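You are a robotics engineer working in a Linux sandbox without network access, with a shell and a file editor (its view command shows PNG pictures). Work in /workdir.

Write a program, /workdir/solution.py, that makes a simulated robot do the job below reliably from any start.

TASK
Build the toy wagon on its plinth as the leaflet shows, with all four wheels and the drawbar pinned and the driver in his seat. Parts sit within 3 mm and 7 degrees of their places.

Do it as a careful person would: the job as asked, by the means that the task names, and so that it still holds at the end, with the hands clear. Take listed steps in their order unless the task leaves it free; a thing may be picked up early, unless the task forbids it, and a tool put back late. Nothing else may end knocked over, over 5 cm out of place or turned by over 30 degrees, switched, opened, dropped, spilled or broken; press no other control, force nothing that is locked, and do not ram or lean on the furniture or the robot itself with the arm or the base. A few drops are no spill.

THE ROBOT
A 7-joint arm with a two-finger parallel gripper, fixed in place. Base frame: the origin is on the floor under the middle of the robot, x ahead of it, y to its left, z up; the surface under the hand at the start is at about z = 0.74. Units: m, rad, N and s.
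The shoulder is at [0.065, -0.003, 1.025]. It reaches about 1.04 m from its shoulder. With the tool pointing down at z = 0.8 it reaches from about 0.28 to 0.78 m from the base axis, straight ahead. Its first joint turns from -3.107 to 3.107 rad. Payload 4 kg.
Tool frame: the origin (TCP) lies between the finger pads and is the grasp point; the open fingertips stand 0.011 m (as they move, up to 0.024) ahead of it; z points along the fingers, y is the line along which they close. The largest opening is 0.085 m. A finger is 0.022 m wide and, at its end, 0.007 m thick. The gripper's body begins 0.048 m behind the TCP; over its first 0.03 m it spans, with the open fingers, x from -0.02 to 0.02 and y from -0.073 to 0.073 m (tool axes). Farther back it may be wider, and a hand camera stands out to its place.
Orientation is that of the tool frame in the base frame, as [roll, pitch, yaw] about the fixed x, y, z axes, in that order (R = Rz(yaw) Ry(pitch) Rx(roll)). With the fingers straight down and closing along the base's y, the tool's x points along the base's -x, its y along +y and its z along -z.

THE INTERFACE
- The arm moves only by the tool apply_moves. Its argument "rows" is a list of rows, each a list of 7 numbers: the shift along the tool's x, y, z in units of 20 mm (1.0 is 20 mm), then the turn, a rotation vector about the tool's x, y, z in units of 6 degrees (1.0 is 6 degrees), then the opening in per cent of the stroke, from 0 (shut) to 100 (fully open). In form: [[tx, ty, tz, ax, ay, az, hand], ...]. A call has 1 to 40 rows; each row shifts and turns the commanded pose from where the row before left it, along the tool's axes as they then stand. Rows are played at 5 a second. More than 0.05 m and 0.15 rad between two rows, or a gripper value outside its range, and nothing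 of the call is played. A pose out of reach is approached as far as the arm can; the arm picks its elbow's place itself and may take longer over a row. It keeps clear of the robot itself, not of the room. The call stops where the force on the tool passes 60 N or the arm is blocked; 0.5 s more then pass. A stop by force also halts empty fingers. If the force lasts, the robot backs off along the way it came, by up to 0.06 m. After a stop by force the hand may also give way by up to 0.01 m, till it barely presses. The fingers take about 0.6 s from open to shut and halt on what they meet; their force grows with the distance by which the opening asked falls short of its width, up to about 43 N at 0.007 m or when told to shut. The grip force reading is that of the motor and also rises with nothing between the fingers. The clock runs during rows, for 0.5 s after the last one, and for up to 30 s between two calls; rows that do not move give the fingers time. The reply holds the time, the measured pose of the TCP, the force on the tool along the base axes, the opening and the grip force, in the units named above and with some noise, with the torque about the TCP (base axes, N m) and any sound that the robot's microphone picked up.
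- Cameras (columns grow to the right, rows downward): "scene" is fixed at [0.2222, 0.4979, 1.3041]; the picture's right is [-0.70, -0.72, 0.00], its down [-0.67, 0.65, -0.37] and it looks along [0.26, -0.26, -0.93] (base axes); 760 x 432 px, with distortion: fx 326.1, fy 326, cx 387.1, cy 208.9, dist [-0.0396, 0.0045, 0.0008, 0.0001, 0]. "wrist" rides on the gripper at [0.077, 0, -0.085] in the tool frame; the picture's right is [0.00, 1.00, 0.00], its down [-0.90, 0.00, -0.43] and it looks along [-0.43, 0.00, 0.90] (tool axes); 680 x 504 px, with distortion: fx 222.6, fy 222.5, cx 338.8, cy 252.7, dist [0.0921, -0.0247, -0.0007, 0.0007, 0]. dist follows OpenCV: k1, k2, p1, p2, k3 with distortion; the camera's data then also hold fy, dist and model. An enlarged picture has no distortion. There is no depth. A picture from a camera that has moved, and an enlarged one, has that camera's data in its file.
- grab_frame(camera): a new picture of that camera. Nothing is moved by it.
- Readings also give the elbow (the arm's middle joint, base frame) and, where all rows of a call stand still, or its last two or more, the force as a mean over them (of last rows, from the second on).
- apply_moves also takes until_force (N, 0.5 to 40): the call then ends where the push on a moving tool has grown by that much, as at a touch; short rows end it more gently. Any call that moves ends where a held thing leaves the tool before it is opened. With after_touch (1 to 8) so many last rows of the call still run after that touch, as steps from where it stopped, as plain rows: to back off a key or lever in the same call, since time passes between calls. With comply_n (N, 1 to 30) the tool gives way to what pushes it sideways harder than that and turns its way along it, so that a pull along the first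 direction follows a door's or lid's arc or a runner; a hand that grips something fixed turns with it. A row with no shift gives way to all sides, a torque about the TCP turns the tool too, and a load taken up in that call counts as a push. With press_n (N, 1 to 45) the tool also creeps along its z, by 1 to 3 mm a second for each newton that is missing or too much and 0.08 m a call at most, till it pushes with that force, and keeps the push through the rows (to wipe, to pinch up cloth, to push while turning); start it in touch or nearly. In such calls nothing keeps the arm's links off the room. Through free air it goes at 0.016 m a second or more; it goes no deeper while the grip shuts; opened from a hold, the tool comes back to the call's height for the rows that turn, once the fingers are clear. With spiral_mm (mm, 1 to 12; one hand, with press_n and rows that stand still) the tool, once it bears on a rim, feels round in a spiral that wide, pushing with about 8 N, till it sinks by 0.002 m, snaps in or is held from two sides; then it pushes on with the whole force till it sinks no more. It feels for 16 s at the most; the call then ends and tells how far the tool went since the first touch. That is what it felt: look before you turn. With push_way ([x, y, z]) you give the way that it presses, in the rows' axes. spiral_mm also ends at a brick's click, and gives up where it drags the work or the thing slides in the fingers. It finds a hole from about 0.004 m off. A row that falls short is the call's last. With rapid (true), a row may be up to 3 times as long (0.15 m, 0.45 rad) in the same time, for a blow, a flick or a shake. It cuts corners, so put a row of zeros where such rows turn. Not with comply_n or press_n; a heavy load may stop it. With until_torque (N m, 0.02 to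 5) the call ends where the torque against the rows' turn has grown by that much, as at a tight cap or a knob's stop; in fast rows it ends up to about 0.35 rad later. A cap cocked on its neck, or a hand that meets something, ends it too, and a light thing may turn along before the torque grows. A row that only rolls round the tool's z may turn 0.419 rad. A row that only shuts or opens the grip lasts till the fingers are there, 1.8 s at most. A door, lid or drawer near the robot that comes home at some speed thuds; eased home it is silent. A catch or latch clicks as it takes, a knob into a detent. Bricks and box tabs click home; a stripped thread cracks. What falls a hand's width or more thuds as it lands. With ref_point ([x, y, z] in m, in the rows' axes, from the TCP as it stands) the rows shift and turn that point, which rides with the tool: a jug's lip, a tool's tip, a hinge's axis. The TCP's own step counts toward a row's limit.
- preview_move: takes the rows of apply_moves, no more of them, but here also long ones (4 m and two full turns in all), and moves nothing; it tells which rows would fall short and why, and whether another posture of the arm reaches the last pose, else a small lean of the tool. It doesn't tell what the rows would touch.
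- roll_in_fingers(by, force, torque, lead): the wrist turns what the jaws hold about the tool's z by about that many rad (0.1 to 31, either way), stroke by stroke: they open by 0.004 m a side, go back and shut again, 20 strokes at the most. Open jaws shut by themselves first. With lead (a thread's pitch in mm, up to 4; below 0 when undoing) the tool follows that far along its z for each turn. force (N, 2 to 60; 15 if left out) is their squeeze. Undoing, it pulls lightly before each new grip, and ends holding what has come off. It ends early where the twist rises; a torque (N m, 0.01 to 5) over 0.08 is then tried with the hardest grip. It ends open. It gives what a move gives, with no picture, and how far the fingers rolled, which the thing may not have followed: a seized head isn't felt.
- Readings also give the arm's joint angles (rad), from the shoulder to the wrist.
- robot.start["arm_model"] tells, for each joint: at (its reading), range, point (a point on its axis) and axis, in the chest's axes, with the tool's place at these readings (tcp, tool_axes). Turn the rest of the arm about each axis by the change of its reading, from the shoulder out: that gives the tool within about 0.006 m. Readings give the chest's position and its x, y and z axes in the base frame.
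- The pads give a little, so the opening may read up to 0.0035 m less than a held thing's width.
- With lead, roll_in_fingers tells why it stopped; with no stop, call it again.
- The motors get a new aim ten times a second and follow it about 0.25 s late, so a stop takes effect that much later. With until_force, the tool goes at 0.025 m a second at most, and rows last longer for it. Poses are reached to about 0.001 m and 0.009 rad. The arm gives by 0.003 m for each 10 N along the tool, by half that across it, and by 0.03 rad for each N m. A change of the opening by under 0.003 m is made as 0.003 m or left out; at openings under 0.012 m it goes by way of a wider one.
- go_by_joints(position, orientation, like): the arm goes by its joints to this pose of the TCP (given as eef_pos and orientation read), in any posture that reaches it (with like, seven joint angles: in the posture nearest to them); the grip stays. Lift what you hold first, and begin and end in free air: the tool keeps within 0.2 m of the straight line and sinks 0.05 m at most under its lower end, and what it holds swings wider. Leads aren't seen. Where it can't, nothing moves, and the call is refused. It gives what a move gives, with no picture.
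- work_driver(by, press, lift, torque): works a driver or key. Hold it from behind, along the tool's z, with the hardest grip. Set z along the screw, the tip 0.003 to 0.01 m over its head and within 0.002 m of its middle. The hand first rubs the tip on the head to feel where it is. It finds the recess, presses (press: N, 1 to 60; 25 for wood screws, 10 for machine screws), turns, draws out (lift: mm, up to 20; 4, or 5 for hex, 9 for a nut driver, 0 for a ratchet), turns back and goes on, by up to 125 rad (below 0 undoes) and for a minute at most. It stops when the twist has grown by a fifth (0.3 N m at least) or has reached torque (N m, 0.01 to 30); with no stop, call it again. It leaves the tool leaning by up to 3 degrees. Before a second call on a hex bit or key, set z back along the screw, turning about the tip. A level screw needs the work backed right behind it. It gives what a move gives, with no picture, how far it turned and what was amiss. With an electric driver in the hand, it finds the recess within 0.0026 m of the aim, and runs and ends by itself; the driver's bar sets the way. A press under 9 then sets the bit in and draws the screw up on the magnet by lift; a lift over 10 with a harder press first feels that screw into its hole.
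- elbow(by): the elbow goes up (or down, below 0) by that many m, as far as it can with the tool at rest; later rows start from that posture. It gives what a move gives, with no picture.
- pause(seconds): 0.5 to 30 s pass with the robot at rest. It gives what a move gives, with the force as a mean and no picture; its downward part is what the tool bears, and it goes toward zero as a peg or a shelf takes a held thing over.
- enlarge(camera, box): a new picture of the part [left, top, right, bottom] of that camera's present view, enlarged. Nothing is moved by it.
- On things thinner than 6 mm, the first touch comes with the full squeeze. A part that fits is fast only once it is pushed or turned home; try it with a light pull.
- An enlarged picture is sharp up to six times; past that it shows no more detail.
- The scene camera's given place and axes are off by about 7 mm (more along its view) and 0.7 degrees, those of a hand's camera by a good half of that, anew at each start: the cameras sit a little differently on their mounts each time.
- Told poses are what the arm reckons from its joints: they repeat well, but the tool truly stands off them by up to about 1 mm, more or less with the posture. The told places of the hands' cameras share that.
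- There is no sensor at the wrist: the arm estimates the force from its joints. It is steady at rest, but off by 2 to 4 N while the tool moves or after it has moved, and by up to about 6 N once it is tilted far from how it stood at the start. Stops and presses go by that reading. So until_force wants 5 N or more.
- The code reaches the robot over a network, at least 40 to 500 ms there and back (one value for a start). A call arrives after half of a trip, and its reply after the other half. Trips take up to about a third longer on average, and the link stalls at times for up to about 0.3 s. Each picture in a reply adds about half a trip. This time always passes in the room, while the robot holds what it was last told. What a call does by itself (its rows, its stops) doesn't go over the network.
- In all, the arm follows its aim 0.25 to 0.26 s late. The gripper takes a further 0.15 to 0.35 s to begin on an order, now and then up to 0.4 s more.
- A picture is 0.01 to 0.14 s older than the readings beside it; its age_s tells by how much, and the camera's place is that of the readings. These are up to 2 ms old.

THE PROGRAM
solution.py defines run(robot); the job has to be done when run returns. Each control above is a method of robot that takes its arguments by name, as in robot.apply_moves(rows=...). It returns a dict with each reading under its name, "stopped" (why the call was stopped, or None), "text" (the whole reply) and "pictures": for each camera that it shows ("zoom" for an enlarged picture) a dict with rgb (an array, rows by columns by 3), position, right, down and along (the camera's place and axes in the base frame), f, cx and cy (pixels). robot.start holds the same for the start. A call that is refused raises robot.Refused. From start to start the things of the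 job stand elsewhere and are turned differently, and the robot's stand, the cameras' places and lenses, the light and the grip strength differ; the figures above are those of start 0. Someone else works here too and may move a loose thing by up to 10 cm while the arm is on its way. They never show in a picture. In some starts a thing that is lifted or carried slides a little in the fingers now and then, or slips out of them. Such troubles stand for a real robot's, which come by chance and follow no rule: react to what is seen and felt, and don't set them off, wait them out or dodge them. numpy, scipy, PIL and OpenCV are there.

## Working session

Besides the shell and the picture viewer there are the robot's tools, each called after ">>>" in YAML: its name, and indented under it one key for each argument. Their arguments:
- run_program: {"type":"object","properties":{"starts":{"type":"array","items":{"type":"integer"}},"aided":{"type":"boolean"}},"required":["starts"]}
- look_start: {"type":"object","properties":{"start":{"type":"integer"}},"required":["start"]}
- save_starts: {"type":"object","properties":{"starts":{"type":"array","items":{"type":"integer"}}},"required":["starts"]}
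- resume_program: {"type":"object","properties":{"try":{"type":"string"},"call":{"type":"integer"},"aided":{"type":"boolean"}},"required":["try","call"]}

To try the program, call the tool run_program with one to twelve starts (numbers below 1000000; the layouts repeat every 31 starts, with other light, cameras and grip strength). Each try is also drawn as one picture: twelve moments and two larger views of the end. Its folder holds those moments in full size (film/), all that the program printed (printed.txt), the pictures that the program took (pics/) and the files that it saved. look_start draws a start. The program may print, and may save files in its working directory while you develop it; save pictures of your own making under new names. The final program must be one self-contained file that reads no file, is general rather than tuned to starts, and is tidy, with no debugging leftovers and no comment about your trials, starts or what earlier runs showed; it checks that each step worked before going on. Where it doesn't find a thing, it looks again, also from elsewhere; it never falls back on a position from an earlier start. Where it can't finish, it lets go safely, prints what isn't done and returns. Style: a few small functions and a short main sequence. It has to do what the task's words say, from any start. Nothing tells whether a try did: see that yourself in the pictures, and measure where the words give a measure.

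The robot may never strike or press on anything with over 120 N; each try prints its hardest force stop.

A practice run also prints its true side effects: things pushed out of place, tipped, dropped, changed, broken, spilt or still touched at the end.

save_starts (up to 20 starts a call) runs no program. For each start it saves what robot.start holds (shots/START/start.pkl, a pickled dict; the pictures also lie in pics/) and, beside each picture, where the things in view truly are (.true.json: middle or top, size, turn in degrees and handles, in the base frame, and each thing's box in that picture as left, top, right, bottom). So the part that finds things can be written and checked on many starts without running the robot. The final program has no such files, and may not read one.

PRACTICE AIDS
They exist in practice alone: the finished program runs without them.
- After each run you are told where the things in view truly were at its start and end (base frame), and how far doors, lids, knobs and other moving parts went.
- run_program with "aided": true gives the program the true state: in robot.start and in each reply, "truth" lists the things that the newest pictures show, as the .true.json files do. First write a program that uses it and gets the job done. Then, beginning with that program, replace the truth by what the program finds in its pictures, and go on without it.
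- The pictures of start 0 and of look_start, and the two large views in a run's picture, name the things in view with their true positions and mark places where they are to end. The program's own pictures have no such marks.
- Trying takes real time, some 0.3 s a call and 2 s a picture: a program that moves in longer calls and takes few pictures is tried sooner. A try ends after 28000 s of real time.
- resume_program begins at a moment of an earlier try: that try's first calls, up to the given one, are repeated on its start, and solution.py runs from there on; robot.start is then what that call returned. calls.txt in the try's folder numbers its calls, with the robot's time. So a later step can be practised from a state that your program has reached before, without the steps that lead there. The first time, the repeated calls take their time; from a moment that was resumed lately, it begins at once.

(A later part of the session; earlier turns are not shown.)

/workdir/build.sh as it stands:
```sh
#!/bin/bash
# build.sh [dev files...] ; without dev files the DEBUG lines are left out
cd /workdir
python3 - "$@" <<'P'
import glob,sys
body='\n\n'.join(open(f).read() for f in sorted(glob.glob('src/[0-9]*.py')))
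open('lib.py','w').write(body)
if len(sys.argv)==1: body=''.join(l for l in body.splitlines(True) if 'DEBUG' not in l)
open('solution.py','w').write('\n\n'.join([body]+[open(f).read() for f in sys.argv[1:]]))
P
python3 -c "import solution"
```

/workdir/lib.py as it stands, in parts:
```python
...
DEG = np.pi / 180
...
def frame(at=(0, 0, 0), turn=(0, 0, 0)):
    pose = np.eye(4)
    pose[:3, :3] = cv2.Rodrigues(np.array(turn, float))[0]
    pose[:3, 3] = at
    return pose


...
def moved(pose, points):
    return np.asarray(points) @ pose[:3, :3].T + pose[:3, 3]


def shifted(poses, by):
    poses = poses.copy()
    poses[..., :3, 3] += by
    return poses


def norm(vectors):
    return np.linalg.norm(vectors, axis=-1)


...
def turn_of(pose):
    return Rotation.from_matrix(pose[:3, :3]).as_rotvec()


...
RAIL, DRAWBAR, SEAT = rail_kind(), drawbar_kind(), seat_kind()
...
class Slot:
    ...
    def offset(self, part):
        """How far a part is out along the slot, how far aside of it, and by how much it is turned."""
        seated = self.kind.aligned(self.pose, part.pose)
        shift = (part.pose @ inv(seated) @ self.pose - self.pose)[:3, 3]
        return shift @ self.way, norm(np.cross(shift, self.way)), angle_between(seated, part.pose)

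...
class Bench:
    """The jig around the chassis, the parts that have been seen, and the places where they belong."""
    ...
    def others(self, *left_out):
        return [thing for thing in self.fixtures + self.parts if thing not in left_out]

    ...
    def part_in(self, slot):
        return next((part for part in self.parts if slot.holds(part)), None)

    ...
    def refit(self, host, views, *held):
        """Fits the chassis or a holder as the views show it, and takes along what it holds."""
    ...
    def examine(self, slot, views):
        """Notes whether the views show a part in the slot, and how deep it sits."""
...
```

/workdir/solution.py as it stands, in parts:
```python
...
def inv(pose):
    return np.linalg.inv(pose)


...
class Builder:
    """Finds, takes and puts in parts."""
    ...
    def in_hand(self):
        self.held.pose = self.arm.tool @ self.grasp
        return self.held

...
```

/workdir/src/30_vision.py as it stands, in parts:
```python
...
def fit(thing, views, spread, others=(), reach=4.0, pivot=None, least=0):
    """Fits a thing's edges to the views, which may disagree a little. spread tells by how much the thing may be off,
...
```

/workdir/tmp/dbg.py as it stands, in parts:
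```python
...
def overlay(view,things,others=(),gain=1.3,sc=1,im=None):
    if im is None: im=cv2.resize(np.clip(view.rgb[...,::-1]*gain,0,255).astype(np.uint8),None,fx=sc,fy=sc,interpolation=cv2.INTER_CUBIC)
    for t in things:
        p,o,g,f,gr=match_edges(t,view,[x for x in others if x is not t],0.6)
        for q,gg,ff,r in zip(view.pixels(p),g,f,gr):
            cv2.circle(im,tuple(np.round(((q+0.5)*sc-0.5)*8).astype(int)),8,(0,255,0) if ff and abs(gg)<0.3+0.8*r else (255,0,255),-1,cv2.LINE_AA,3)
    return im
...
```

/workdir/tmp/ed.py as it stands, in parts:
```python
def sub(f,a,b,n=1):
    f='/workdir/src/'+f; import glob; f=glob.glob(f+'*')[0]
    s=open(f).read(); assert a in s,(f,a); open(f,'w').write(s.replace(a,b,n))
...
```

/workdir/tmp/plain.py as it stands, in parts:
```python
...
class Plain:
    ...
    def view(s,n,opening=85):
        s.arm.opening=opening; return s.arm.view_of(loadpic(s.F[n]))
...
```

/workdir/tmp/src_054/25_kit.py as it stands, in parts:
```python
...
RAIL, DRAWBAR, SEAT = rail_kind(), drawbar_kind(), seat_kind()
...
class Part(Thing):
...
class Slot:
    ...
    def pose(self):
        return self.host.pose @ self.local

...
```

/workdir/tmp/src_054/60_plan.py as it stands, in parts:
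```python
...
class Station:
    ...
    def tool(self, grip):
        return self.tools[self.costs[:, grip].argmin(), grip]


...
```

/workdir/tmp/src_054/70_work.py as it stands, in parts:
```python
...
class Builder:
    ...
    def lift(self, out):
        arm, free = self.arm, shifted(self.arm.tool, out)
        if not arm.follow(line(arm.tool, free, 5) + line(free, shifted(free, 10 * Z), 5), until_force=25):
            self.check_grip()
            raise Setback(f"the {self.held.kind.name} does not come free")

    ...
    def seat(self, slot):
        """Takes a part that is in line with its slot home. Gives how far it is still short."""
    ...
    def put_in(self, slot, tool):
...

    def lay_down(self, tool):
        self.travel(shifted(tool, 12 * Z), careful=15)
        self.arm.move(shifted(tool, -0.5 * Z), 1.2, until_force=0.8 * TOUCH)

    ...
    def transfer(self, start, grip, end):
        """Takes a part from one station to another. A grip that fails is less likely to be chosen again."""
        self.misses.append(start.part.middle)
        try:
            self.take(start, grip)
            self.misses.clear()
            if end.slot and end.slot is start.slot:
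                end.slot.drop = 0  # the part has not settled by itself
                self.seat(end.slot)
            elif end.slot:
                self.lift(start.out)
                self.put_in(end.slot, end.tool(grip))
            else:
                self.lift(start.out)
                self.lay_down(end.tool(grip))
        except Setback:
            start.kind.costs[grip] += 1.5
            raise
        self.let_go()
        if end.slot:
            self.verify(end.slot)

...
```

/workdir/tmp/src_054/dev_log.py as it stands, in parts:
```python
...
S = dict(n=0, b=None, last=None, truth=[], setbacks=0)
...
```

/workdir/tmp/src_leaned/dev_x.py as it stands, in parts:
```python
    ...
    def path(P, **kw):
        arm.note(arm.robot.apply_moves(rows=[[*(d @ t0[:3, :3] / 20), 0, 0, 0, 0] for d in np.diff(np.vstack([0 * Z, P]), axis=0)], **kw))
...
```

View /workdir/tmp/a.png

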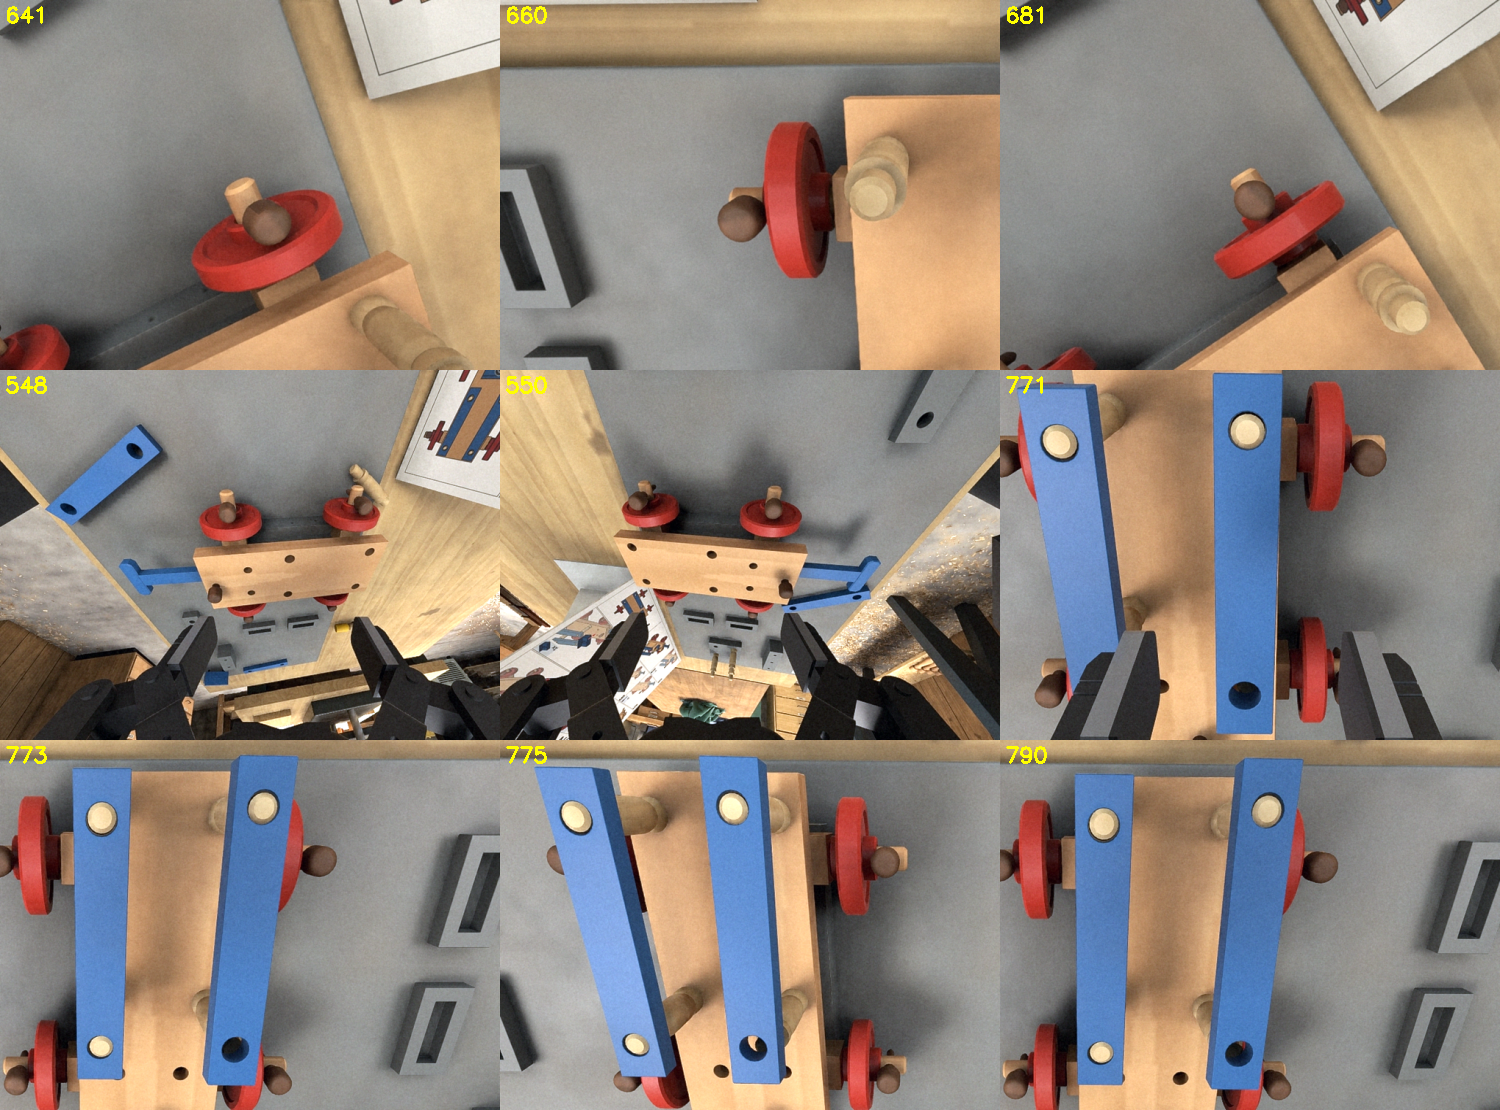

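```bash
cd /workdir && python3 tmp/plain.py 055_start9301 572 664; python3 tmp/plain.py 055_start9301 1030 1082; cat > tmp/r1.py <<'P'
import sys; sys.path.insert(0,'/workdir/tmp')
from plain import *
lib.DEBUG=False
P=Plain('055_start9301'); b=Bench(); b.parts=[Part(s.kind,s.pose) for s in b.places[:15]]; slot=b.places[15]; T=[]
print([s.pose[:2,3] for s in b.places[10:14]],RAIL.widths)
for ns,op,up in (([764],20,19),([773,775],85,6)):
    V=[P.view(n,op) for n in ns]; b.refit(b.chassis,V); print('chassis',b.chassis.pose[:3,3])
    best=max((fit(Part(RAIL,shifted(slot.pose,Z*(up+dz))@frame(turn=Y*t*DEG)),V,(2,2,2,2,4,2),b.others(),4) for t in (-7,0,7) for dz in (-3,0,3)),key=lambda e:e[1]); r=Part(RAIL,best[0])
    print(ns,'rail',r.pose[:3,3],turn_of(r.pose)/DEG,round(best[1],2),'near hole',moved(r.pose,[-45,0,-5]))
    for s in b.places[10:14]:
        if s.pose[1,3]<0:
            p=b.part_in(s); pose,sc=fit(p,V,(.3,.3,1,4,4,1),b.others(p)+[r],3,s.pose); print('   stake top',moved(pose,[0,0,68]),round(sc,2))
    T.append(cv2.resize(overlay(V[0],[r],b.others(),1.4),(680,504)))
cv2.imwrite('tmp/a.png',np.hstack(T))
P
python3 tmp/r1.py; grep -n "def rail_shape" -A9 src/*.py | cut -c1-170; grep -n "^RAIL\|^STAKE =" -A3 src/25_kit.py | cut -c1-170
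```

```text
572 [-52, 348, 48]; 581 [81, -27, 64]; 588 [76, -22, 94]; 590 [-7, 340, 47]; 598 [-7, 26, 64]; 605 [-5, 18, 94]; 607 [-15, 70, 65]; 609 [84, 11, 93]; 617 [120, 74, 105]; 619 [21, 134, 77]; 626 [29, 141, 80]; 628 [30, 22, 72]; 635 [50, -4, 83]; 638 [-8, 101, 71]; 640 [73, -23, 96]; 648 [3, 298, 17]; 656 [-4, 293, 54]; 664 [64, 117, 61]
1030 [8, 33, 155]; 1032 [30, -30, 123]; 1043 [24, -29, 110]; 1045 [9, -89, 156]; 1047 [9, 32, 155]; 1049 [35, -28, 124]; 1060 [23, -28, 111]; 1062 [8, 31, 156]; 1064 [8, -88, 156]; 1066 [34, -28, 123]; 1077 [23, -28, 110]; 1079 [8, -88, 156]; 1081 [7, 32, 155]
[array([82., 28.]), array([ 82., -28.]), array([-8., 28.]), array([ -8., -28.])] [20.  20.  20.  20.  20.  20.  20.  20.  20.  20.  20.  20.  20.  20.  20.  20.  20.  20.  20.  20.  20.  20.  20.  20.  20.  20.  20.  20.  20.  20.  20.  20.  20.
 20.  20.  20.  20.  20.  20.  20.  20.  20.  20.  20.  20.  20.  20.  20.  20.  20.  20.  20.  20.  20.  20.  20.  10.2 10.2 10.2 10.2 10.2 10.2 10.2 10.2 10.2 10.2
 10.2 10.2 10.2 10.2 10.2 10.2 10.2 10.2 10.2 10.2 10.2 10.2 10.2 10.2]
chassis [0. 0. 0.]
[764] rail [ 36.59 -29.36  68.23] [-0.04 -0.22 -0.46] 0.97 near hole [ -8.39 -29.    63.06]
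   stake top [ 82. -28.  56.] 0.0
   stake top [ -8. -28.  56.] 0.0
chassis [ 0.23 -0.15  0.01]
[773, 775] rail [ 40.43 -27.34  55.34] [-0.08  6.74 -0.96] 0.99 near hole [ -4.83 -26.58  55.66]
   stake top [ 85.98 -28.33  55.79] 0.68
   stake top [ -8.37 -27.9   56.31] 0.89
174:RAIL, DRAWBAR, SEAT = rail_kind(), drawbar_kind(), seat_kind()
175-KINDS = (WHEEL, STAKE, RAIL, DRAWBAR, SEAT, DRIVER, PIN)
176-
177-
```

View /workdir/tmp/a.png

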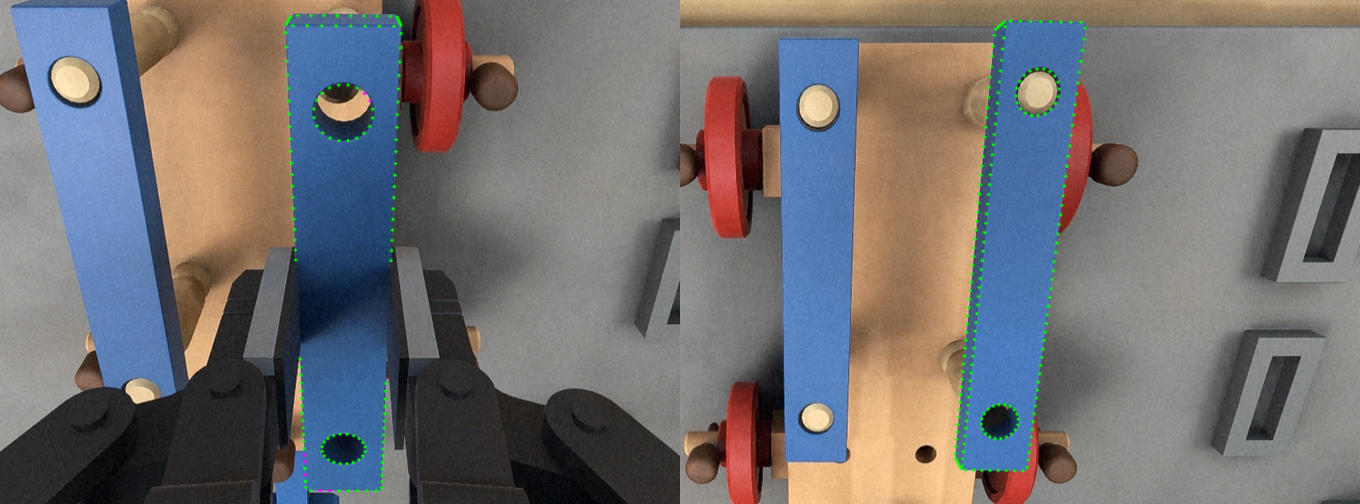

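```bash
cd /workdir && python3 - <<'P'
import sys; sys.path.insert(0,'tmp')
from ed import *
sub('70','''            if end.slot and end.slot is start.slot:
                end.slot.drop = 0  # the part has not settled by itself
                self.seat(end.slot)
            elif end.slot:''','''            if end.slot and end.slot is start.slot:
                self.reseat(end.slot, end.tool(grip))
            elif end.slot:''')
sub('70','''    def lay_down(self, tool):''','''    def reseat(self, slot, tool):
        """Pushes home a part that is short of its seat. One with two pegs or holes may hang on one: it goes on anew."""
        slot.drop /= 2
        if slot.kind in (RAIL, SEAT):
            self.lift(slot.way * slot.depth)
            self.put_in(slot, tool)
        else:
            self.seat(slot)

    def lay_down(self, tool):''')
P
grep -n "drop" src/60_plan.py src/70_work.py | cut -c1-200; grep -n "^def plan_for" -A32 src/60_plan.py | cut -c1-160
```

```text
src/60_plan.py:94:    return Station(arm, slot.kind, shifted(slot.pose, slot.way * slot.drop), slot.way * (slot.depth + 4), slot)
src/70_work.py:223:            seated, hover = self.aim(slot, slot.drop), self.aim(slot, slot.depth + HOVER)
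src/70_work.py:240:        self.arm.move(self.aim(slot, slot.drop or (0 if slot.kind is DRAWBAR else -0.8)), 1.5, until_force=force)
src/70_work.py:243:        return slot.offset(self.in_hand())[0] - slot.drop
src/70_work.py:294:        return self.push_in(slot, 1.5 * TOUCH) if 1.5 < short < slot.depth - slot.drop - 4 else short
src/70_work.py:297:        self.travel(shifted(tool, slot.way * (slot.depth + HOVER - slot.drop)), careful=20)
src/70_work.py:302:            if self.seat(slot) < (slot.depth - 5 if slot.is_tight else min((slot.depth - slot.drop) / 2 - 1, 5)):
src/70_work.py:312:        slot.drop /= 2
156:def plan_for(arm, bench, parts, slot):
157-    """The next transfer that brings one of the parts nearer to the slot, or None."""
158-    sources = [source(arm, bench, part) for part in parts]
159-    stops = [(station, station) for station in spots(arm, bench, slot.kind, parts[0] if len(parts) == 1 else None)]
160-    stops += [(goal(arm, holder), Station(arm, slot.kind, holder.pose, holder.way * holder.depth, holder))
161-              for holder in bench.holders if holder.kind is slot.kind and not bench.part_in(holder)]
162-    return next_transfer(bench, sources, stops, [goal(arm, slot)])
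163-
164-
165-def plan_aside(arm, bench, part):
166-    """The transfer that takes a part out of the way, or None."""
167-    goals = list(spots(arm, bench, part.kind, part))
168-    goals += [goal(arm, holder) for holder in bench.holders if holder.kind is part.kind and not bench.part_in(holder)]
169-    return next_transfer(bench, [source(arm, bench, part)], [], goals) if goals else None
170-
171-
172-def plan_release(arm, bench, part, hand):
173-    """The tool's pose that has a held part, however it hangs, as low on a free spot as it gets."""
174-    options = []
175-    for spot, spin, lean in product(free_spots(bench, None), range(0, 360, 30), range(-45, 46, 15)):
176-        tool = upright(spin * DEG) @ frame(turn=Y * lean * DEG)
177-        laid = Thing(part.shape, tool @ inv(arm.tool) @ part.pose)
178-        foot = min(laid.corners[:, 2].min(), lowest(hand, tool) - 1)
179-        tool = shifted(tool, spot - np.r_[laid.middle[:2], foot])
180-        cost = arm.strain(shifted(tool, 60 * Z)) + (laid.middle[2] - foot) / 2 - clearance(hand, tool, bench.others())
181-        options.append((cost[0], tool))
182-    return min(options, key=lambda option: option[0])[1]
183-
184-
185-def helpful_shifts(arm, bench, part, floor, ways):
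186-    """The shifts along the level ways that bring a loose part to where it is easier to grip, the best first."""
187-    things = bench.others(part) + [bench.floors[1]] * (floor is bench.floors[2])
188-    lengths, options = np.arange(0, 95, 5), []
```

```bash
cd /workdir && ./build.sh && python3 tmp/plain.py 055_start9311 690 712; cat > tmp/r2.py <<'P'
import sys; sys.path.insert(0,'/workdir/tmp')
from plain import *
P=Plain('055_start9311'); N=list(P.F); L=lib.likeness
for new in (0,1):
  lib.likeness=L if new else (lambda r,c,l=0:L(r,c))
  for ns in ([636,638],[641,643],[655,657],[660,662],[679],[681,683],N[-2:]):
    b=Bench(); b.parts=[Part(s.kind,s.pose) for s in b.places[:14]]; lib.DEBUG=False
    s=min(b.places[4:8],key=lambda s:norm(s.pose[:2,3]-(62,77))); b.examine(s,[P.view(n) for n in ns]); p=b.part_in(s)
    print(ns,b.chassis.pose[:3,3],p and (np.array(s.offset(p))/(1,1,DEG),round(p.score,2)))
P
python3 tmp/r2.py
```

```text
690 [62, 82, 15]; 692 [60, 84, 15]; 694 [61, 84, 11]; 696 [62, 84, 9]; 700 [62, 82, 56]; 702 [-30, 49, 100]; 704 [-30, -50, 100]; 706 [-197, 144, 48]; 708 [-136, 248, 48]; 710 [-142, 180, 13]
[636, 638] [ 0.02 -0.07 -0.01] (array([3.36, 0.26, 0.21]), np.float64(0.82))
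[641, 643] [-0.5   0.15 -0.01] (array([3.89, 0.16, 0.31]), np.float64(1.0))
[655, 657] [-0.12 -0.1   0.  ] (array([3.78, 0.33, 0.51]), np.float64(0.78))
[660, 662] [-0.52  0.08  0.01] (array([3.73, 0.28, 0.71]), np.float64(0.89))
[679] [-1.04  0.22  0.03] (array([4.  , 1.73, 2.61]), np.float64(0.92))
[681, 683] [-0.6  -0.02 -0.  ] (array([3.54, 0.45, 1.02]), np.float64(0.93))
[805, 807] [ 0.46 -0.18 -0.  ] (array([0.04, 0.43, 0.68]), np.float64(0.81))
[636, 638] [ 0.02 -0.07 -0.01] (array([3.38, 0.27, 0.23]), np.float64(0.82))
[641, 643] [-0.5   0.15 -0.01] (array([3.89, 0.16, 0.31]), np.float64(1.0))
[655, 657] [-0.12 -0.1   0.  ] (array([3.78, 0.33, 0.52]), np.float64(0.79))
[660, 662] [-0.52  0.08  0.01] (array([3.79, 0.35, 0.83]), np.float64(0.92))
[679] [-1.04  0.22  0.03] (array([3.99, 1.74, 2.62]), np.float64(0.94))
[681, 683] [-0.6  -0.02 -0.  ] (array([3.54, 0.45, 1.02]), np.float64(0.93))
[805, 807] [ 0.46 -0.18 -0.  ] (array([0.04, 0.43, 0.69]), np.float64(0.82))
```

```bash
cd /workdir && cat > src/dev_cock.py <<'P'
MAX_CALLS, MAX_TIME = 1500, 7000
_approach = Builder.approach
def spy_approach(self, slot, nudge):
    if slot.kind in (RAIL, SEAT) and slot in self.bench.places and slot not in S.setdefault('cocked', []):
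        S['cocked'].append(slot); r = np.random.default_rng(S['n'])
        at = frame(np.array((45, 0, 0) if slot.kind is RAIL else (0, 18, 0)) * r.choice([-1, 1])); off = r.uniform(2.5, 4.5) * r.choice([-1, 1])
        self.grasp = self.grasp @ at @ frame(turn=Z * off / (90 if slot.kind is RAIL else 36)) @ inv(at); print('COCK', slot.kind.name[-4:], round(off, 1))
    _approach(self, slot, nudge)
Builder.approach = spy_approach
_reseat = Builder.reseat
def spy_reseat(self, slot, tool):
    print('Reseat', slot.kind.name[-4:], np.round(np.array(slot.offset(self.in_hand())) / (1, 1, DEG), 1)); _reseat(self, slot, tool)
Builder.reseat = spy_reseat
P
./build.sh src/dev_log.py src/dev_cock.py
```

```text
(no output)
```

>>> run_program:
  starts: [9330,12452,12456,12473,12431,12451,12471,12480,12489,12446]
  aided: true

```text
start 9330: the program ran to its end; ended at 1633 s after 748 calls; force stops 0; side effects: none; picture: runs/061_start9330/film.png
truly, at the start (base frame, m): wooden linchpin middle [0.233, 0.707, 0.759], turned -166.0 degrees; wooden linchpin middle [0.432, 0.525, 0.759], turned -68.0 degrees; wooden linchpin middle [0.125, 0.641, 0.754], turned -110.0 degrees; wooden linchpin middle [0.362, 0.32, 0.759], turned -171.0 degrees; wooden linchpin middle [0.434, 0.27, 0.759], turned -22.0 degrees; wagon wheel middle [0.356, 0.529, 0.783], turned 48.0 degrees; wagon wheel middle [0.416, 0.596, 0.783], turned 48.0 degrees; wagon wheel middle [0.647, 0.27, 0.783], turned 48.0 degrees; wagon wheel middle [0.707, 0.337, 0.783], turned 48.0 degrees; turned stake middle [0.251, 0.637, 0.789], turned -42.0 degrees; turned stake middle [0.281, 0.67, 0.789], turned -42.0 degrees; turned stake middle [0.285, 0.607, 0.789], turned -42.0 degrees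; turned stake middle [0.315, 0.64, 0.789], turned -42.0 degrees; side rail middle [0.66, 0.428, 0.757], turned -96.0 degrees; side rail middle [0.665, 0.232, 0.757], turned 140.0 degrees; drawbar middle [0.284, 0.399, 0.757], turned -119.0 degrees
truly, at the end (base frame, m): wooden linchpin middle [0.477, 0.371, 0.812], turned 73.0 degrees; wooden linchpin middle [0.635, 0.432, 0.79], turned -104.0 degrees; wooden linchpin middle [0.553, 0.339, 0.79], turned 82.0 degrees; wooden linchpin middle [0.519, 0.535, 0.79], turned -137.0 degrees; wooden linchpin middle [0.437, 0.442, 0.79], turned 60.0 degrees; wagon wheel middle [0.45, 0.431, 0.787], turned 48.0 degrees; wagon wheel middle [0.532, 0.523, 0.787], turned 48.0 degrees; wagon wheel middle [0.622, 0.443, 0.787], turned 48.0 degrees; wagon wheel middle [0.539, 0.351, 0.787], turned -132.0 degrees; turned stake middle [0.51, 0.449, 0.837], turned -68.0 degrees; turned stake middle [0.551, 0.413, 0.837], turned 9.0 degrees; turned stake middle [0.611, 0.48, 0.837], turned 10.0 degrees; turned stake middle [0.569, 0.516, 0.837], turned -75.0 degrees; side rail middle [0.539, 0.483, 0.864], turned -42.0 degrees; side rail middle [0.581, 0.446, 0.864], turned 139.0 degrees; drawbar middle [0.451, 0.342, 0.792], turned -42.0 degrees
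436:Setback: things have moved at the linchpin | 599:COCK rail 3.9 | 618:Reseat rail [2.4 2.5 6.4] | 649:COCK rail 4.1 | 707:COCK seat 3.7 | 748:The wagon is built. | 748 calls 2428s cpu 170s

start 12452: the program ran to its end; ended at 1904 s after 873 calls; force stops 0; side effects: none; picture: runs/061_start12452/film.png
truly, at the start (base frame, m): wooden linchpin middle [0.391, 0.411, 0.759], turned 18.0 degrees; wooden linchpin middle [0.355, 0.196, 0.759], turned 40.0 degrees; wooden linchpin middle [0.495, -0.08, 0.763], turned -177.0 degrees; wagon wheel middle [0.279, 0.406, 0.783], turned 45.0 degrees; wagon wheel middle [0.343, 0.469, 0.783], turned 45.0 degrees; wagon wheel middle [0.552, 0.128, 0.783], turned 45.0 degrees; wagon wheel middle [0.616, 0.191, 0.783], turned 45.0 degrees; turned stake middle [0.182, 0.52, 0.789], turned -45.0 degrees; turned stake middle [0.214, 0.552, 0.789], turned -45.0 degrees; turned stake middle [0.213, 0.488, 0.789], turned -45.0 degrees; turned stake middle [0.245, 0.52, 0.789], turned -45.0 degrees; side rail middle [0.709, 0.14, 0.757], turned -112.0 degrees; side rail middle [0.481, 0.176, 0.757], turned 161.0 degrees; drawbar middle [0.248, 0.232, 0.757], turned -142.0 degrees; wagon seat middle [0.321, 0.156, 0.773], turned -147.0 degrees; toy driver middle [0.568, 0.22, 0.778], turned -2.0 degrees
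truly, at the end (base frame, m): wooden linchpin middle [0.55, 0.291, 0.79], turned -79.0 degrees; wooden linchpin middle [0.39, 0.24, 0.812], turned -156.0 degrees; wooden linchpin middle [0.462, 0.204, 0.79], turned 146.0 degrees; wooden linchpin middle [0.353, 0.314, 0.79], turned -79.0 degrees; wooden linchpin middle [0.442, 0.401, 0.79], turned 101.0 degrees; wagon wheel middle [0.365, 0.302, 0.787], turned -135.0 degrees; wagon wheel middle [0.453, 0.389, 0.787], turned 45.0 degrees; wagon wheel middle [0.45, 0.216, 0.787], turned 45.0 degrees; wagon wheel middle [0.538, 0.303, 0.787], turned -135.0 degrees; turned stake middle [0.466, 0.277, 0.837], turned -90.0 degrees; turned stake middle [0.427, 0.316, 0.837], turned -101.0 degrees; turned stake middle [0.53, 0.34, 0.837], turned -78.0 degrees; turned stake middle [0.491, 0.38, 0.837], turned -79.0 degrees; side rail middle [0.458, 0.347, 0.864], turned -45.0 degrees; side rail middle [0.497, 0.308, 0.864], turned -45.0 degrees; drawbar middle [0.361, 0.213, 0.792], turned -45.0 degrees
172:Setback: the fingers have missed the linchpin | 205:Setback: the linchpin has slipped out of the fingers | 291:Setback: the linchpin has slipped out of the fingers | 649:COCK rail 4.1 | 664:Setback: things have moved at the side rail | 692:Setback: things have moved at the side rail | 719:Uncover side rail [38. 30. 56.] stake | 743:Reseat rail [7.3 3.2 8.9] | 760:Setback: the stake has left its place | 812:COCK rail 3.2 | 832:COCK seat 2.6 | 873:The wagon is built. | 873 calls 2740s cpu 220s

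start 12456: the program ran to its end; ended at 1917 s after 808 calls; force stops 0; side effects: none; picture: runs/061_start12456/film.png
truly, at the start (base frame, m): wooden linchpin middle [0.266, 0.299, 0.759], turned 120.0 degrees; wooden linchpin middle [0.259, 0.649, 0.759], turned 39.0 degrees; wooden linchpin middle [0.112, 0.461, 0.759], turned 25.0 degrees; wooden linchpin middle [0.602, 0.225, 0.759], turned -40.0 degrees; wooden linchpin middle [0.696, -0.018, 0.759], turned -62.0 degrees; wagon wheel middle [0.319, 0.449, 0.783], turned 41.0 degrees; wagon wheel middle [0.387, 0.508, 0.783], turned 41.0 degrees; wagon wheel middle [0.574, 0.154, 0.783], turned 41.0 degrees; wagon wheel middle [0.642, 0.213, 0.783], turned 41.0 degrees; turned stake middle [0.23, 0.57, 0.789], turned -49.0 degrees; turned stake middle [0.264, 0.599, 0.789], turned -49.0 degrees; turned stake middle [0.259, 0.536, 0.789], turned -49.0 degrees; turned stake middle [0.293, 0.565, 0.789], turned -49.0 degrees; side rail middle [0.418, 0.176, 0.757], turned -53.0 degrees; side rail middle [0.609, -0.028, 0.757], turned -64.0 degrees; drawbar middle [0.348, 0.372, 0.757], turned -16.0 degrees
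truly, at the end (base frame, m): wooden linchpin middle [0.481, 0.434, 0.79], turned -81.0 degrees; wooden linchpin middle [0.49, 0.236, 0.79], turned -59.0 degrees; wooden linchpin middle [0.388, 0.353, 0.79], turned -59.0 degrees; wooden linchpin middle [0.419, 0.277, 0.812], turned -178.0 degrees; wooden linchpin middle [0.583, 0.318, 0.79], turned -150.0 degrees; wagon wheel middle [0.399, 0.34, 0.787], turned -139.0 degrees; wagon wheel middle [0.492, 0.422, 0.787], turned 41.0 degrees; wagon wheel middle [0.479, 0.248, 0.787], turned 41.0 degrees; wagon wheel middle [0.572, 0.33, 0.787], turned 40.0 degrees; turned stake middle [0.498, 0.309, 0.837], turned -58.0 degrees; turned stake middle [0.461, 0.351, 0.837], turned -102.0 degrees; turned stake middle [0.566, 0.368, 0.837], turned 9.0 degrees; turned stake middle [0.529, 0.41, 0.837], turned -82.0 degrees; side rail middle [0.495, 0.381, 0.864], turned -49.0 degrees; side rail middle [0.532, 0.339, 0.864], turned -49.0 degrees; drawbar middle [0.39, 0.251, 0.792], turned -48.0 degrees
625:COCK rail -3.6 | 642:Reseat rail [6.2 2.3 7. ] | 671:Setback: the stake has left its place | 726:COCK rail -3.5 | 745:Reseat rail [6.7 3.5 9.7] | 767:COCK seat 3.6 | 808:The wagon is built. | 808 calls 2889s cpu 186s

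start 12473: the program ran to its end; ended at 1552 s after 738 calls; force stops 0; side effects: none; picture: runs/061_start12473/film.png
truly, at the start (base frame, m): wooden linchpin middle [0.237, 0.631, 0.759], turned 101.0 degrees; wooden linchpin middle [0.324, 0.103, 0.759], turned 84.0 degrees; wooden linchpin middle [0.345, 0.067, 0.755], turned -45.0 degrees; wagon wheel middle [0.255, 0.428, 0.783], turned 43.0 degrees; wagon wheel middle [0.321, 0.489, 0.783], turned 43.0 degrees; wagon wheel middle [0.52, 0.141, 0.783], turned 43.0 degrees; wagon wheel middle [0.586, 0.202, 0.783], turned 43.0 degrees; turned stake middle [0.162, 0.546, 0.789], turned -47.0 degrees; turned stake middle [0.195, 0.576, 0.789], turned -47.0 degrees; turned stake middle [0.192, 0.513, 0.789], turned -47.0 degrees; turned stake middle [0.225, 0.543, 0.789], turned -47.0 degrees; side rail middle [0.554, -0.052, 0.757], turned 120.0 degrees; side rail middle [0.452, 0.202, 0.757], turned -39.0 degrees; drawbar middle [0.189, 0.266, 0.757], turned -124.0 degrees; wagon seat middle [0.709, 0.033, 0.773], turned -141.0 degrees; toy driver middle [0.567, 0.268, 0.778], turned -67.0 degrees
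truly, at the end (base frame, m): wooden linchpin middle [0.327, 0.334, 0.79], turned 78.0 degrees; wooden linchpin middle [0.361, 0.259, 0.812], turned -134.0 degrees; wooden linchpin middle [0.418, 0.418, 0.79], turned -80.0 degrees; wooden linchpin middle [0.523, 0.305, 0.79], turned -103.0 degrees; wooden linchpin middle [0.433, 0.221, 0.79], turned -100.0 degrees; wagon wheel middle [0.339, 0.321, 0.787], turned -137.0 degrees; wagon wheel middle [0.429, 0.406, 0.787], turned 44.0 degrees; wagon wheel middle [0.421, 0.233, 0.787], turned 43.0 degrees; wagon wheel middle [0.512, 0.318, 0.787], turned 43.0 degrees; turned stake middle [0.438, 0.294, 0.837], turned -148.0 degrees; turned stake middle [0.401, 0.335, 0.837], turned -80.0 degrees; turned stake middle [0.504, 0.355, 0.837], turned -60.0 degrees; turned stake middle [0.466, 0.396, 0.837], turned -81.0 degrees; side rail middle [0.471, 0.324, 0.864], turned 133.0 degrees; side rail middle [0.433, 0.366, 0.864], turned 133.0 degrees; drawbar middle [0.333, 0.232, 0.792], turned -46.0 degrees
598:COCK rail 4.5 | 617:Reseat rail [6.5 3.4 8.8] | 648:COCK rail 3.2 | 667:Reseat rail [6.8 3.4 9.9] | 695:COCK seat -3.1 | 738:The wagon is built. | 738 calls 2306s cpu 133s

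start 12431: the program ran to its end; ended at 1769 s after 715 calls; force stops 0; side effects: none; picture: runs/061_start12431/film.png
truly, at the start (base frame, m): wooden linchpin middle [0.345, 0.687, 0.759], turned 57.0 degrees; wooden linchpin middle [0.373, 0.537, 0.759], turned -121.0 degrees; wooden linchpin middle [0.527, 0.524, 0.759], turned -134.0 degrees; wooden linchpin middle [0.719, 0.109, 0.759], turned 172.0 degrees; wooden linchpin middle [0.707, 0.172, 0.759], turned -102.0 degrees; wagon wheel middle [0.394, 0.476, 0.783], turned 41.0 degrees; wagon wheel middle [0.462, 0.535, 0.783], turned 41.0 degrees; wagon wheel middle [0.65, 0.181, 0.783], turned 41.0 degrees; wagon wheel middle [0.718, 0.24, 0.783], turned 41.0 degrees; turned stake middle [0.304, 0.597, 0.789], turned -49.0 degrees; turned stake middle [0.338, 0.626, 0.789], turned -49.0 degrees; turned stake middle [0.334, 0.563, 0.789], turned -49.0 degrees; turned stake middle [0.368, 0.592, 0.789], turned -49.0 degrees; side rail middle [0.541, 0.191, 0.757], turned 102.0 degrees; side rail middle [0.468, 0.131, 0.757], turned -135.0 degrees; drawbar middle [0.186, 0.497, 0.757], turned -90.0 degrees
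truly, at the end (base frame, m): wooden linchpin middle [0.494, 0.304, 0.812], turned 89.0 degrees; wooden linchpin middle [0.564, 0.263, 0.79], turned 98.0 degrees; wooden linchpin middle [0.463, 0.38, 0.79], turned -104.0 degrees; wooden linchpin middle [0.658, 0.344, 0.79], turned 50.0 degrees; wooden linchpin middle [0.556, 0.461, 0.79], turned 51.0 degrees; wagon wheel middle [0.474, 0.367, 0.787], turned 41.0 degrees; wagon wheel middle [0.568, 0.448, 0.787], turned -139.0 degrees; wagon wheel middle [0.553, 0.276, 0.787], turned -139.0 degrees; wagon wheel middle [0.647, 0.357, 0.787], turned 41.0 degrees; turned stake middle [0.536, 0.378, 0.837], turned -93.0 degrees; turned stake middle [0.573, 0.336, 0.837], turned -19.0 degrees; turned stake middle [0.64, 0.395, 0.837], turned 8.0 degrees; turned stake middle [0.604, 0.437, 0.837], turned -137.0 degrees; side rail middle [0.606, 0.365, 0.864], turned -49.0 degrees; side rail middle [0.57, 0.408, 0.864], turned 131.0 degrees; drawbar middle [0.464, 0.279, 0.792], turned -49.0 degrees
611:COCK rail 4.1 | 645:COCK rail 2.9 | 674:COCK seat -4.0 | 715:The wagon is built. | 715 calls 2619s cpu 146s

start 12451: the program ran to its end; ended at 2862 s after 1086 calls; force stops 0; side effects: none; picture: runs/061_start12451/film.png
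truly, at the start (base frame, m): wooden linchpin middle [0.321, 0.584, 0.759], turned -53.0 degrees; wooden linchpin middle [0.175, 0.663, 0.759], turned 141.0 degrees; wooden linchpin middle [0.102, 0.479, 0.759], turned -17.0 degrees; wooden linchpin middle [0.606, 0.201, 0.759], turned 70.0 degrees; wooden linchpin middle [0.601, 0.345, 0.759], turned -9.0 degrees; wagon wheel middle [0.281, 0.482, 0.783], turned 48.0 degrees; wagon wheel middle [0.341, 0.549, 0.783], turned 48.0 degrees; wagon wheel middle [0.569, 0.22, 0.783], turned 48.0 degrees; wagon wheel middle [0.63, 0.286, 0.783], turned 48.0 degrees; turned stake middle [0.177, 0.591, 0.789], turned -42.0 degrees; turned stake middle [0.208, 0.625, 0.789], turned -42.0 degrees; turned stake middle [0.211, 0.561, 0.789], turned -42.0 degrees; turned stake middle [0.241, 0.594, 0.789], turned -42.0 degrees; side rail middle [0.764, 0.113, 0.757], turned -77.0 degrees; side rail middle [0.399, 0.198, 0.757], turned -32.0 degrees; drawbar middle [0.161, 0.409, 0.757], turned 43.0 degrees
truly, at the end (base frame, m): wooden linchpin middle [0.4, 0.324, 0.812], turned 44.0 degrees; wooden linchpin middle [0.474, 0.291, 0.79], turned 103.0 degrees; wooden linchpin middle [0.36, 0.395, 0.79], turned -98.0 degrees; wooden linchpin middle [0.558, 0.382, 0.79], turned -10.0 degrees; wooden linchpin middle [0.444, 0.487, 0.79], turned -53.0 degrees; wagon wheel middle [0.372, 0.384, 0.787], turned -132.0 degrees; wagon wheel middle [0.456, 0.475, 0.787], turned -133.0 degrees; wagon wheel middle [0.462, 0.301, 0.787], turned 48.0 degrees; wagon wheel middle [0.546, 0.393, 0.787], turned -132.0 degrees; turned stake middle [0.433, 0.402, 0.837], turned -52.0 degrees; turned stake middle [0.494, 0.468, 0.837], turned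 164.0 degrees; turned stake middle [0.535, 0.431, 0.837], turned 81.0 degrees; turned stake middle [0.474, 0.364, 0.837], turned 128.0 degrees; side rail middle [0.504, 0.397, 0.864], turned -42.0 degrees; side rail middle [0.464, 0.435, 0.864], turned -43.0 degrees; drawbar middle [0.372, 0.295, 0.792], turned -44.0 degrees
635:Shove stake [-36. -48. -21.] [ 23. -13.   0.] [ 0. -0. -1.] | 659:Shove stake [-34. -48. -31.] [-20.  -0.   0.] [ 0.    0.77 -0.64] | 690:Setback: the fingers have missed the stake | 741:Setback: the fingers meet something on their way to the stake | 772:Setback: the fingers meet something on their way to the stake | 799:Shove stake [ 162. -106.  -68.] [-25. -20.   0.] [-0.  0. -1.] | 922:COCK rail -2.6 | 941:Reseat rail [7.  1.5 8.3] | 971:Setback: the side rail has slipped out of the fingers | 1002:COCK rail -3.2 | 1021:Reseat rail [7.6 1.9 8. ] | 1043:COCK seat -2.7 | 1086:The wagon is built. | 1086 calls 3802s cpu 627s

start 12471: the program ran to its end; ended at 2095 s after 912 calls; force stops 0; side effects: none; picture: runs/061_start12471/film.png
truly, at the start (base frame, m): wooden linchpin middle [0.328, -0.09, 0.759], turned -23.0 degrees; wooden linchpin middle [0.605, 0.244, 0.759], turned -63.0 degrees; wooden linchpin middle [0.33, 0.035, 0.759], turned -92.0 degrees; wooden linchpin middle [0.393, -0.296, 0.759], turned -155.0 degrees; wooden linchpin middle [0.291, -0.109, 0.759], turned 173.0 degrees; wagon wheel middle [0.468, 0.085, 0.783], turned 1.0 degrees; wagon wheel middle [0.558, 0.086, 0.783], turned 1.0 degrees; wagon wheel middle [0.473, -0.305, 0.783], turned 1.0 degrees; wagon wheel middle [0.563, -0.304, 0.783], turned 1.0 degrees; turned stake middle [0.477, 0.235, 0.789], turned -89.0 degrees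; turned stake middle [0.522, 0.235, 0.789], turned -89.0 degrees; turned stake middle [0.478, 0.19, 0.789], turned -89.0 degrees; turned stake middle [0.523, 0.19, 0.789], turned -89.0 degrees; side rail middle [0.615, -0.225, 0.757], turned 40.0 degrees; side rail middle [0.491, -0.495, 0.757], turned 18.0 degrees; drawbar middle [0.374, 0.318, 0.757], turned -67.0 degrees
truly, at the end (base frame, m): wooden linchpin middle [0.584, -0.187, 0.79], turned 34.0 degrees; wooden linchpin middle [0.459, -0.033, 0.79], turned -145.0 degrees; wooden linchpin middle [0.46, -0.187, 0.79], turned -146.0 degrees; wooden linchpin middle [0.434, -0.11, 0.812], turned -145.0 degrees; wooden linchpin middle [0.583, -0.032, 0.79], turned -123.0 degrees; wagon wheel middle [0.459, -0.049, 0.787], turned -180.0 degrees; wagon wheel middle [0.583, -0.049, 0.787], turned -180.0 degrees; wagon wheel middle [0.46, -0.17, 0.787], turned -180.0 degrees; wagon wheel middle [0.584, -0.17, 0.787], turned 0.0 degrees; turned stake middle [0.514, -0.082, 0.837], turned -89.0 degrees; turned stake middle [0.604, -0.137, 0.837], turned -83.0 degrees; turned stake middle [0.514, -0.138, 0.837], turned -79.0 degrees; turned stake middle [0.603, -0.081, 0.837], turned -121.0 degrees; side rail middle [0.559, -0.138, 0.864], turned 90.0 degrees; side rail middle [0.558, -0.082, 0.864], turned 90.0 degrees; drawbar middle [0.395, -0.11, 0.792], turned -90.0 degrees
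311:Setback: the linchpin does not go in | 616:Setback: the stake has slid too far in the fingers | 717:COCK rail 3.4 | 745:COCK rail -4.1 | 760:Setback: things have moved at the side rail | 868:COCK seat -3.4 | 912:The wagon is built. | 912 calls 3105s cpu 350s

start 12480: the program ran to its end; ended at 1615 s after 732 calls; force stops 0; side effects: none; picture: runs/061_start12480/film.png
truly, at the start (base frame, m): wooden linchpin middle [0.423, 0.511, 0.759], turned -48.0 degrees; wooden linchpin middle [0.399, 0.439, 0.759], turned -96.0 degrees; wooden linchpin middle [0.622, 0.595, 0.759], turned -32.0 degrees; wooden linchpin middle [0.456, -0.058, 0.759], turned 117.0 degrees; wagon wheel middle [0.549, 0.36, 0.783], turned 5.0 degrees; wagon wheel middle [0.638, 0.369, 0.783], turned 5.0 degrees; wagon wheel middle [0.585, -0.028, 0.783], turned 5.0 degrees; wagon wheel middle [0.674, -0.02, 0.783], turned 5.0 degrees; turned stake middle [0.546, 0.511, 0.789], turned -85.0 degrees; turned stake middle [0.591, 0.515, 0.789], turned -85.0 degrees; turned stake middle [0.55, 0.466, 0.789], turned -85.0 degrees; turned stake middle [0.595, 0.47, 0.789], turned -85.0 degrees; side rail middle [0.665, -0.2, 0.757], turned 97.0 degrees; side rail middle [0.732, -0.09, 0.757], turned 108.0 degrees; drawbar middle [0.617, 0.279, 0.757], turned 141.0 degrees; wagon seat middle [0.438, 0.29, 0.773], turned -98.0 degrees
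truly, at the end (base frame, m): wooden linchpin middle [0.53, 0.163, 0.812], turned -157.0 degrees; wooden linchpin middle [0.563, 0.088, 0.79], turned -118.0 degrees; wooden linchpin middle [0.549, 0.242, 0.79], turned -74.0 degrees; wooden linchpin middle [0.687, 0.1, 0.79], turned -141.0 degrees; wooden linchpin middle [0.673, 0.254, 0.79], turned 84.0 degrees; wagon wheel middle [0.551, 0.225, 0.787], turned 5.0 degrees; wagon wheel middle [0.674, 0.238, 0.787], turned -175.0 degrees; wagon wheel middle [0.562, 0.106, 0.787], turned -175.0 degrees; wagon wheel middle [0.685, 0.117, 0.787], turned -175.0 degrees; turned stake middle [0.608, 0.198, 0.837], turned -85.0 degrees; turned stake middle [0.612, 0.142, 0.837], turned -74.0 degrees; turned stake middle [0.702, 0.15, 0.837], turned -130.0 degrees; turned stake middle [0.697, 0.206, 0.837], turned -74.0 degrees; side rail middle [0.657, 0.146, 0.864], turned 96.0 degrees; side rail middle [0.653, 0.202, 0.864], turned 96.0 degrees; drawbar middle [0.492, 0.16, 0.792], turned -85.0 degrees
151:Setback: the linchpin does not go in | 595:COCK rail 4.4 | 614:Reseat rail [3.5 2.  6.5] | 645:COCK rail 2.9 | 664:Reseat rail [7.1 2.2 7. ] | 690:COCK seat 4.4 | 732:The wagon is built. | 732 calls 2567s cpu 127s

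start 12489: the program ran to its end; ended at 1868 s after 850 calls; force stops 0; side effects: none; picture: runs/061_start12489/film.png
truly, at the start (base frame, m): wooden linchpin middle [0.303, 0.616, 0.759], turned 141.0 degrees; wooden linchpin middle [0.427, 0.209, 0.759], turned -94.0 degrees; wooden linchpin middle [0.213, 0.448, 0.759], turned 87.0 degrees; wooden linchpin middle [0.751, 0.157, 0.759], turned -115.0 degrees; wooden linchpin middle [0.706, 0.071, 0.759], turned 38.0 degrees; wagon wheel middle [0.425, 0.448, 0.783], turned 43.0 degrees; wagon wheel middle [0.492, 0.508, 0.783], turned 43.0 degrees; wagon wheel middle [0.689, 0.16, 0.783], turned 43.0 degrees; wagon wheel middle [0.755, 0.221, 0.783], turned 43.0 degrees; turned stake middle [0.332, 0.566, 0.789], turned -47.0 degrees; turned stake middle [0.365, 0.596, 0.789], turned -47.0 degrees; turned stake middle [0.363, 0.533, 0.789], turned -47.0 degrees; turned stake middle [0.396, 0.563, 0.789], turned -47.0 degrees; side rail middle [0.715, 0.311, 0.757], turned 179.0 degrees; side rail middle [0.806, 0.043, 0.757], turned -167.0 degrees; drawbar middle [0.447, 0.328, 0.757], turned -179.0 degrees
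truly, at the end (base frame, m): wooden linchpin middle [0.497, 0.353, 0.79], turned -58.0 degrees; wooden linchpin middle [0.693, 0.323, 0.79], turned 24.0 degrees; wooden linchpin middle [0.588, 0.437, 0.79], turned 120.0 degrees; wooden linchpin middle [0.601, 0.239, 0.79], turned -126.0 degrees; wooden linchpin middle [0.53, 0.279, 0.812], turned 24.0 degrees; wagon wheel middle [0.508, 0.341, 0.787], turned -137.0 degrees; wagon wheel middle [0.599, 0.425, 0.787], turned -137.0 degrees; wagon wheel middle [0.59, 0.252, 0.787], turned 43.0 degrees; wagon wheel middle [0.681, 0.336, 0.787], turned 43.0 degrees; turned stake middle [0.608, 0.312, 0.837], turned -79.0 degrees; turned stake middle [0.57, 0.354, 0.837], turned -93.0 degrees; turned stake middle [0.674, 0.373, 0.837], turned 175.0 degrees; turned stake middle [0.636, 0.414, 0.837], turned -125.0 degrees; side rail middle [0.603, 0.384, 0.864], turned -48.0 degrees; side rail middle [0.641, 0.343, 0.864], turned -48.0 degrees; drawbar middle [0.501, 0.253, 0.792], turned -47.0 degrees
99:Setback: the wheel has slipped out of the fingers | 147:Reseat heel [2.4 0.4 0.4] | 268:Setback: the linchpin has slipped out of the fingers | 680:COCK rail -2.8 | 699:Reseat rail [3.8 2.4 7. ] | 731:COCK rail -4.5 | 750:Reseat rail [7.5 3.3 9.1] | 799:COCK seat -3.8 | 850:The wagon is built. | 850 calls 2675s cpu 167s

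start 12446: the program ran to its end; ended at 2180 s after 836 calls; force stops 0; side effects: none; picture: runs/061_start12446/film.png
truly, at the start (base frame, m): wooden linchpin middle [0.653, -0.16, 0.759], turned -28.0 degrees; wooden linchpin middle [0.77, -0.254, 0.759], turned 138.0 degrees; wooden linchpin middle [0.286, -0.339, 0.763], turned -155.0 degrees; wooden linchpin middle [0.155, -0.502, 0.759], turned -13.0 degrees; wagon wheel middle [0.556, -0.339, 0.783], turned -48.0 degrees; wagon wheel middle [0.617, -0.406, 0.783], turned -48.0 degrees; wagon wheel middle [0.267, -0.601, 0.783], turned -48.0 degrees; wagon wheel middle [0.328, -0.668, 0.783], turned -48.0 degrees; turned stake middle [0.675, -0.247, 0.789], turned -138.0 degrees; turned stake middle [0.705, -0.28, 0.789], turned -138.0 degrees; turned stake middle [0.642, -0.277, 0.789], turned -138.0 degrees; turned stake middle [0.672, -0.31, 0.789], turned -138.0 degrees; side rail middle [0.28, -0.675, 0.757], turned 47.0 degrees; side rail middle [0.226, -0.793, 0.757], turned -135.0 degrees; drawbar middle [0.536, -0.428, 0.757], turned 77.0 degrees; wagon seat middle [0.295, -0.544, 0.773], turned 89.0 degrees
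truly, at the end (base frame, m): wooden linchpin middle [0.461, -0.41, 0.79], turned 7.0 degrees; wooden linchpin middle [0.386, -0.443, 0.812], turned -22.0 degrees; wooden linchpin middle [0.544, -0.502, 0.79], turned 76.0 degrees; wooden linchpin middle [0.43, -0.606, 0.79], turned 167.0 degrees; wooden linchpin middle [0.346, -0.514, 0.79], turned 164.0 degrees; wagon wheel middle [0.449, -0.421, 0.787], turned 132.0 degrees; wagon wheel middle [0.532, -0.514, 0.787], turned -48.0 degrees; wagon wheel middle [0.359, -0.503, 0.787], turned -48.0 degrees; wagon wheel middle [0.442, -0.595, 0.787], turned -48.0 degrees; turned stake middle [0.461, -0.484, 0.837], turned 171.0 degrees; turned stake middle [0.419, -0.521, 0.837], turned -106.0 degrees; turned stake middle [0.48, -0.588, 0.837], turned 144.0 degrees; turned stake middle [0.521, -0.55, 0.837], turned 131.0 degrees; side rail middle [0.449, -0.555, 0.864], turned 42.0 degrees; side rail middle [0.491, -0.517, 0.864], turned -138.0 degrees; drawbar middle [0.36, -0.414, 0.792], turned -138.0 degrees
99:Setback: things have moved at the seat | 290:Setback: the linchpin has slipped out of the fingers | 379:Setback: the linchpin has slipped out of the fingers | 604:Setback: the stake has slipped out of the fingers | 700:COCK rail -3.0 | 719:Reseat rail [7.  2.1 7. ] | 746:COCK rail 3.6 | 793:COCK seat 4.1 | 836:The wagon is built. | 836 calls 2895s cpu 201s
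```

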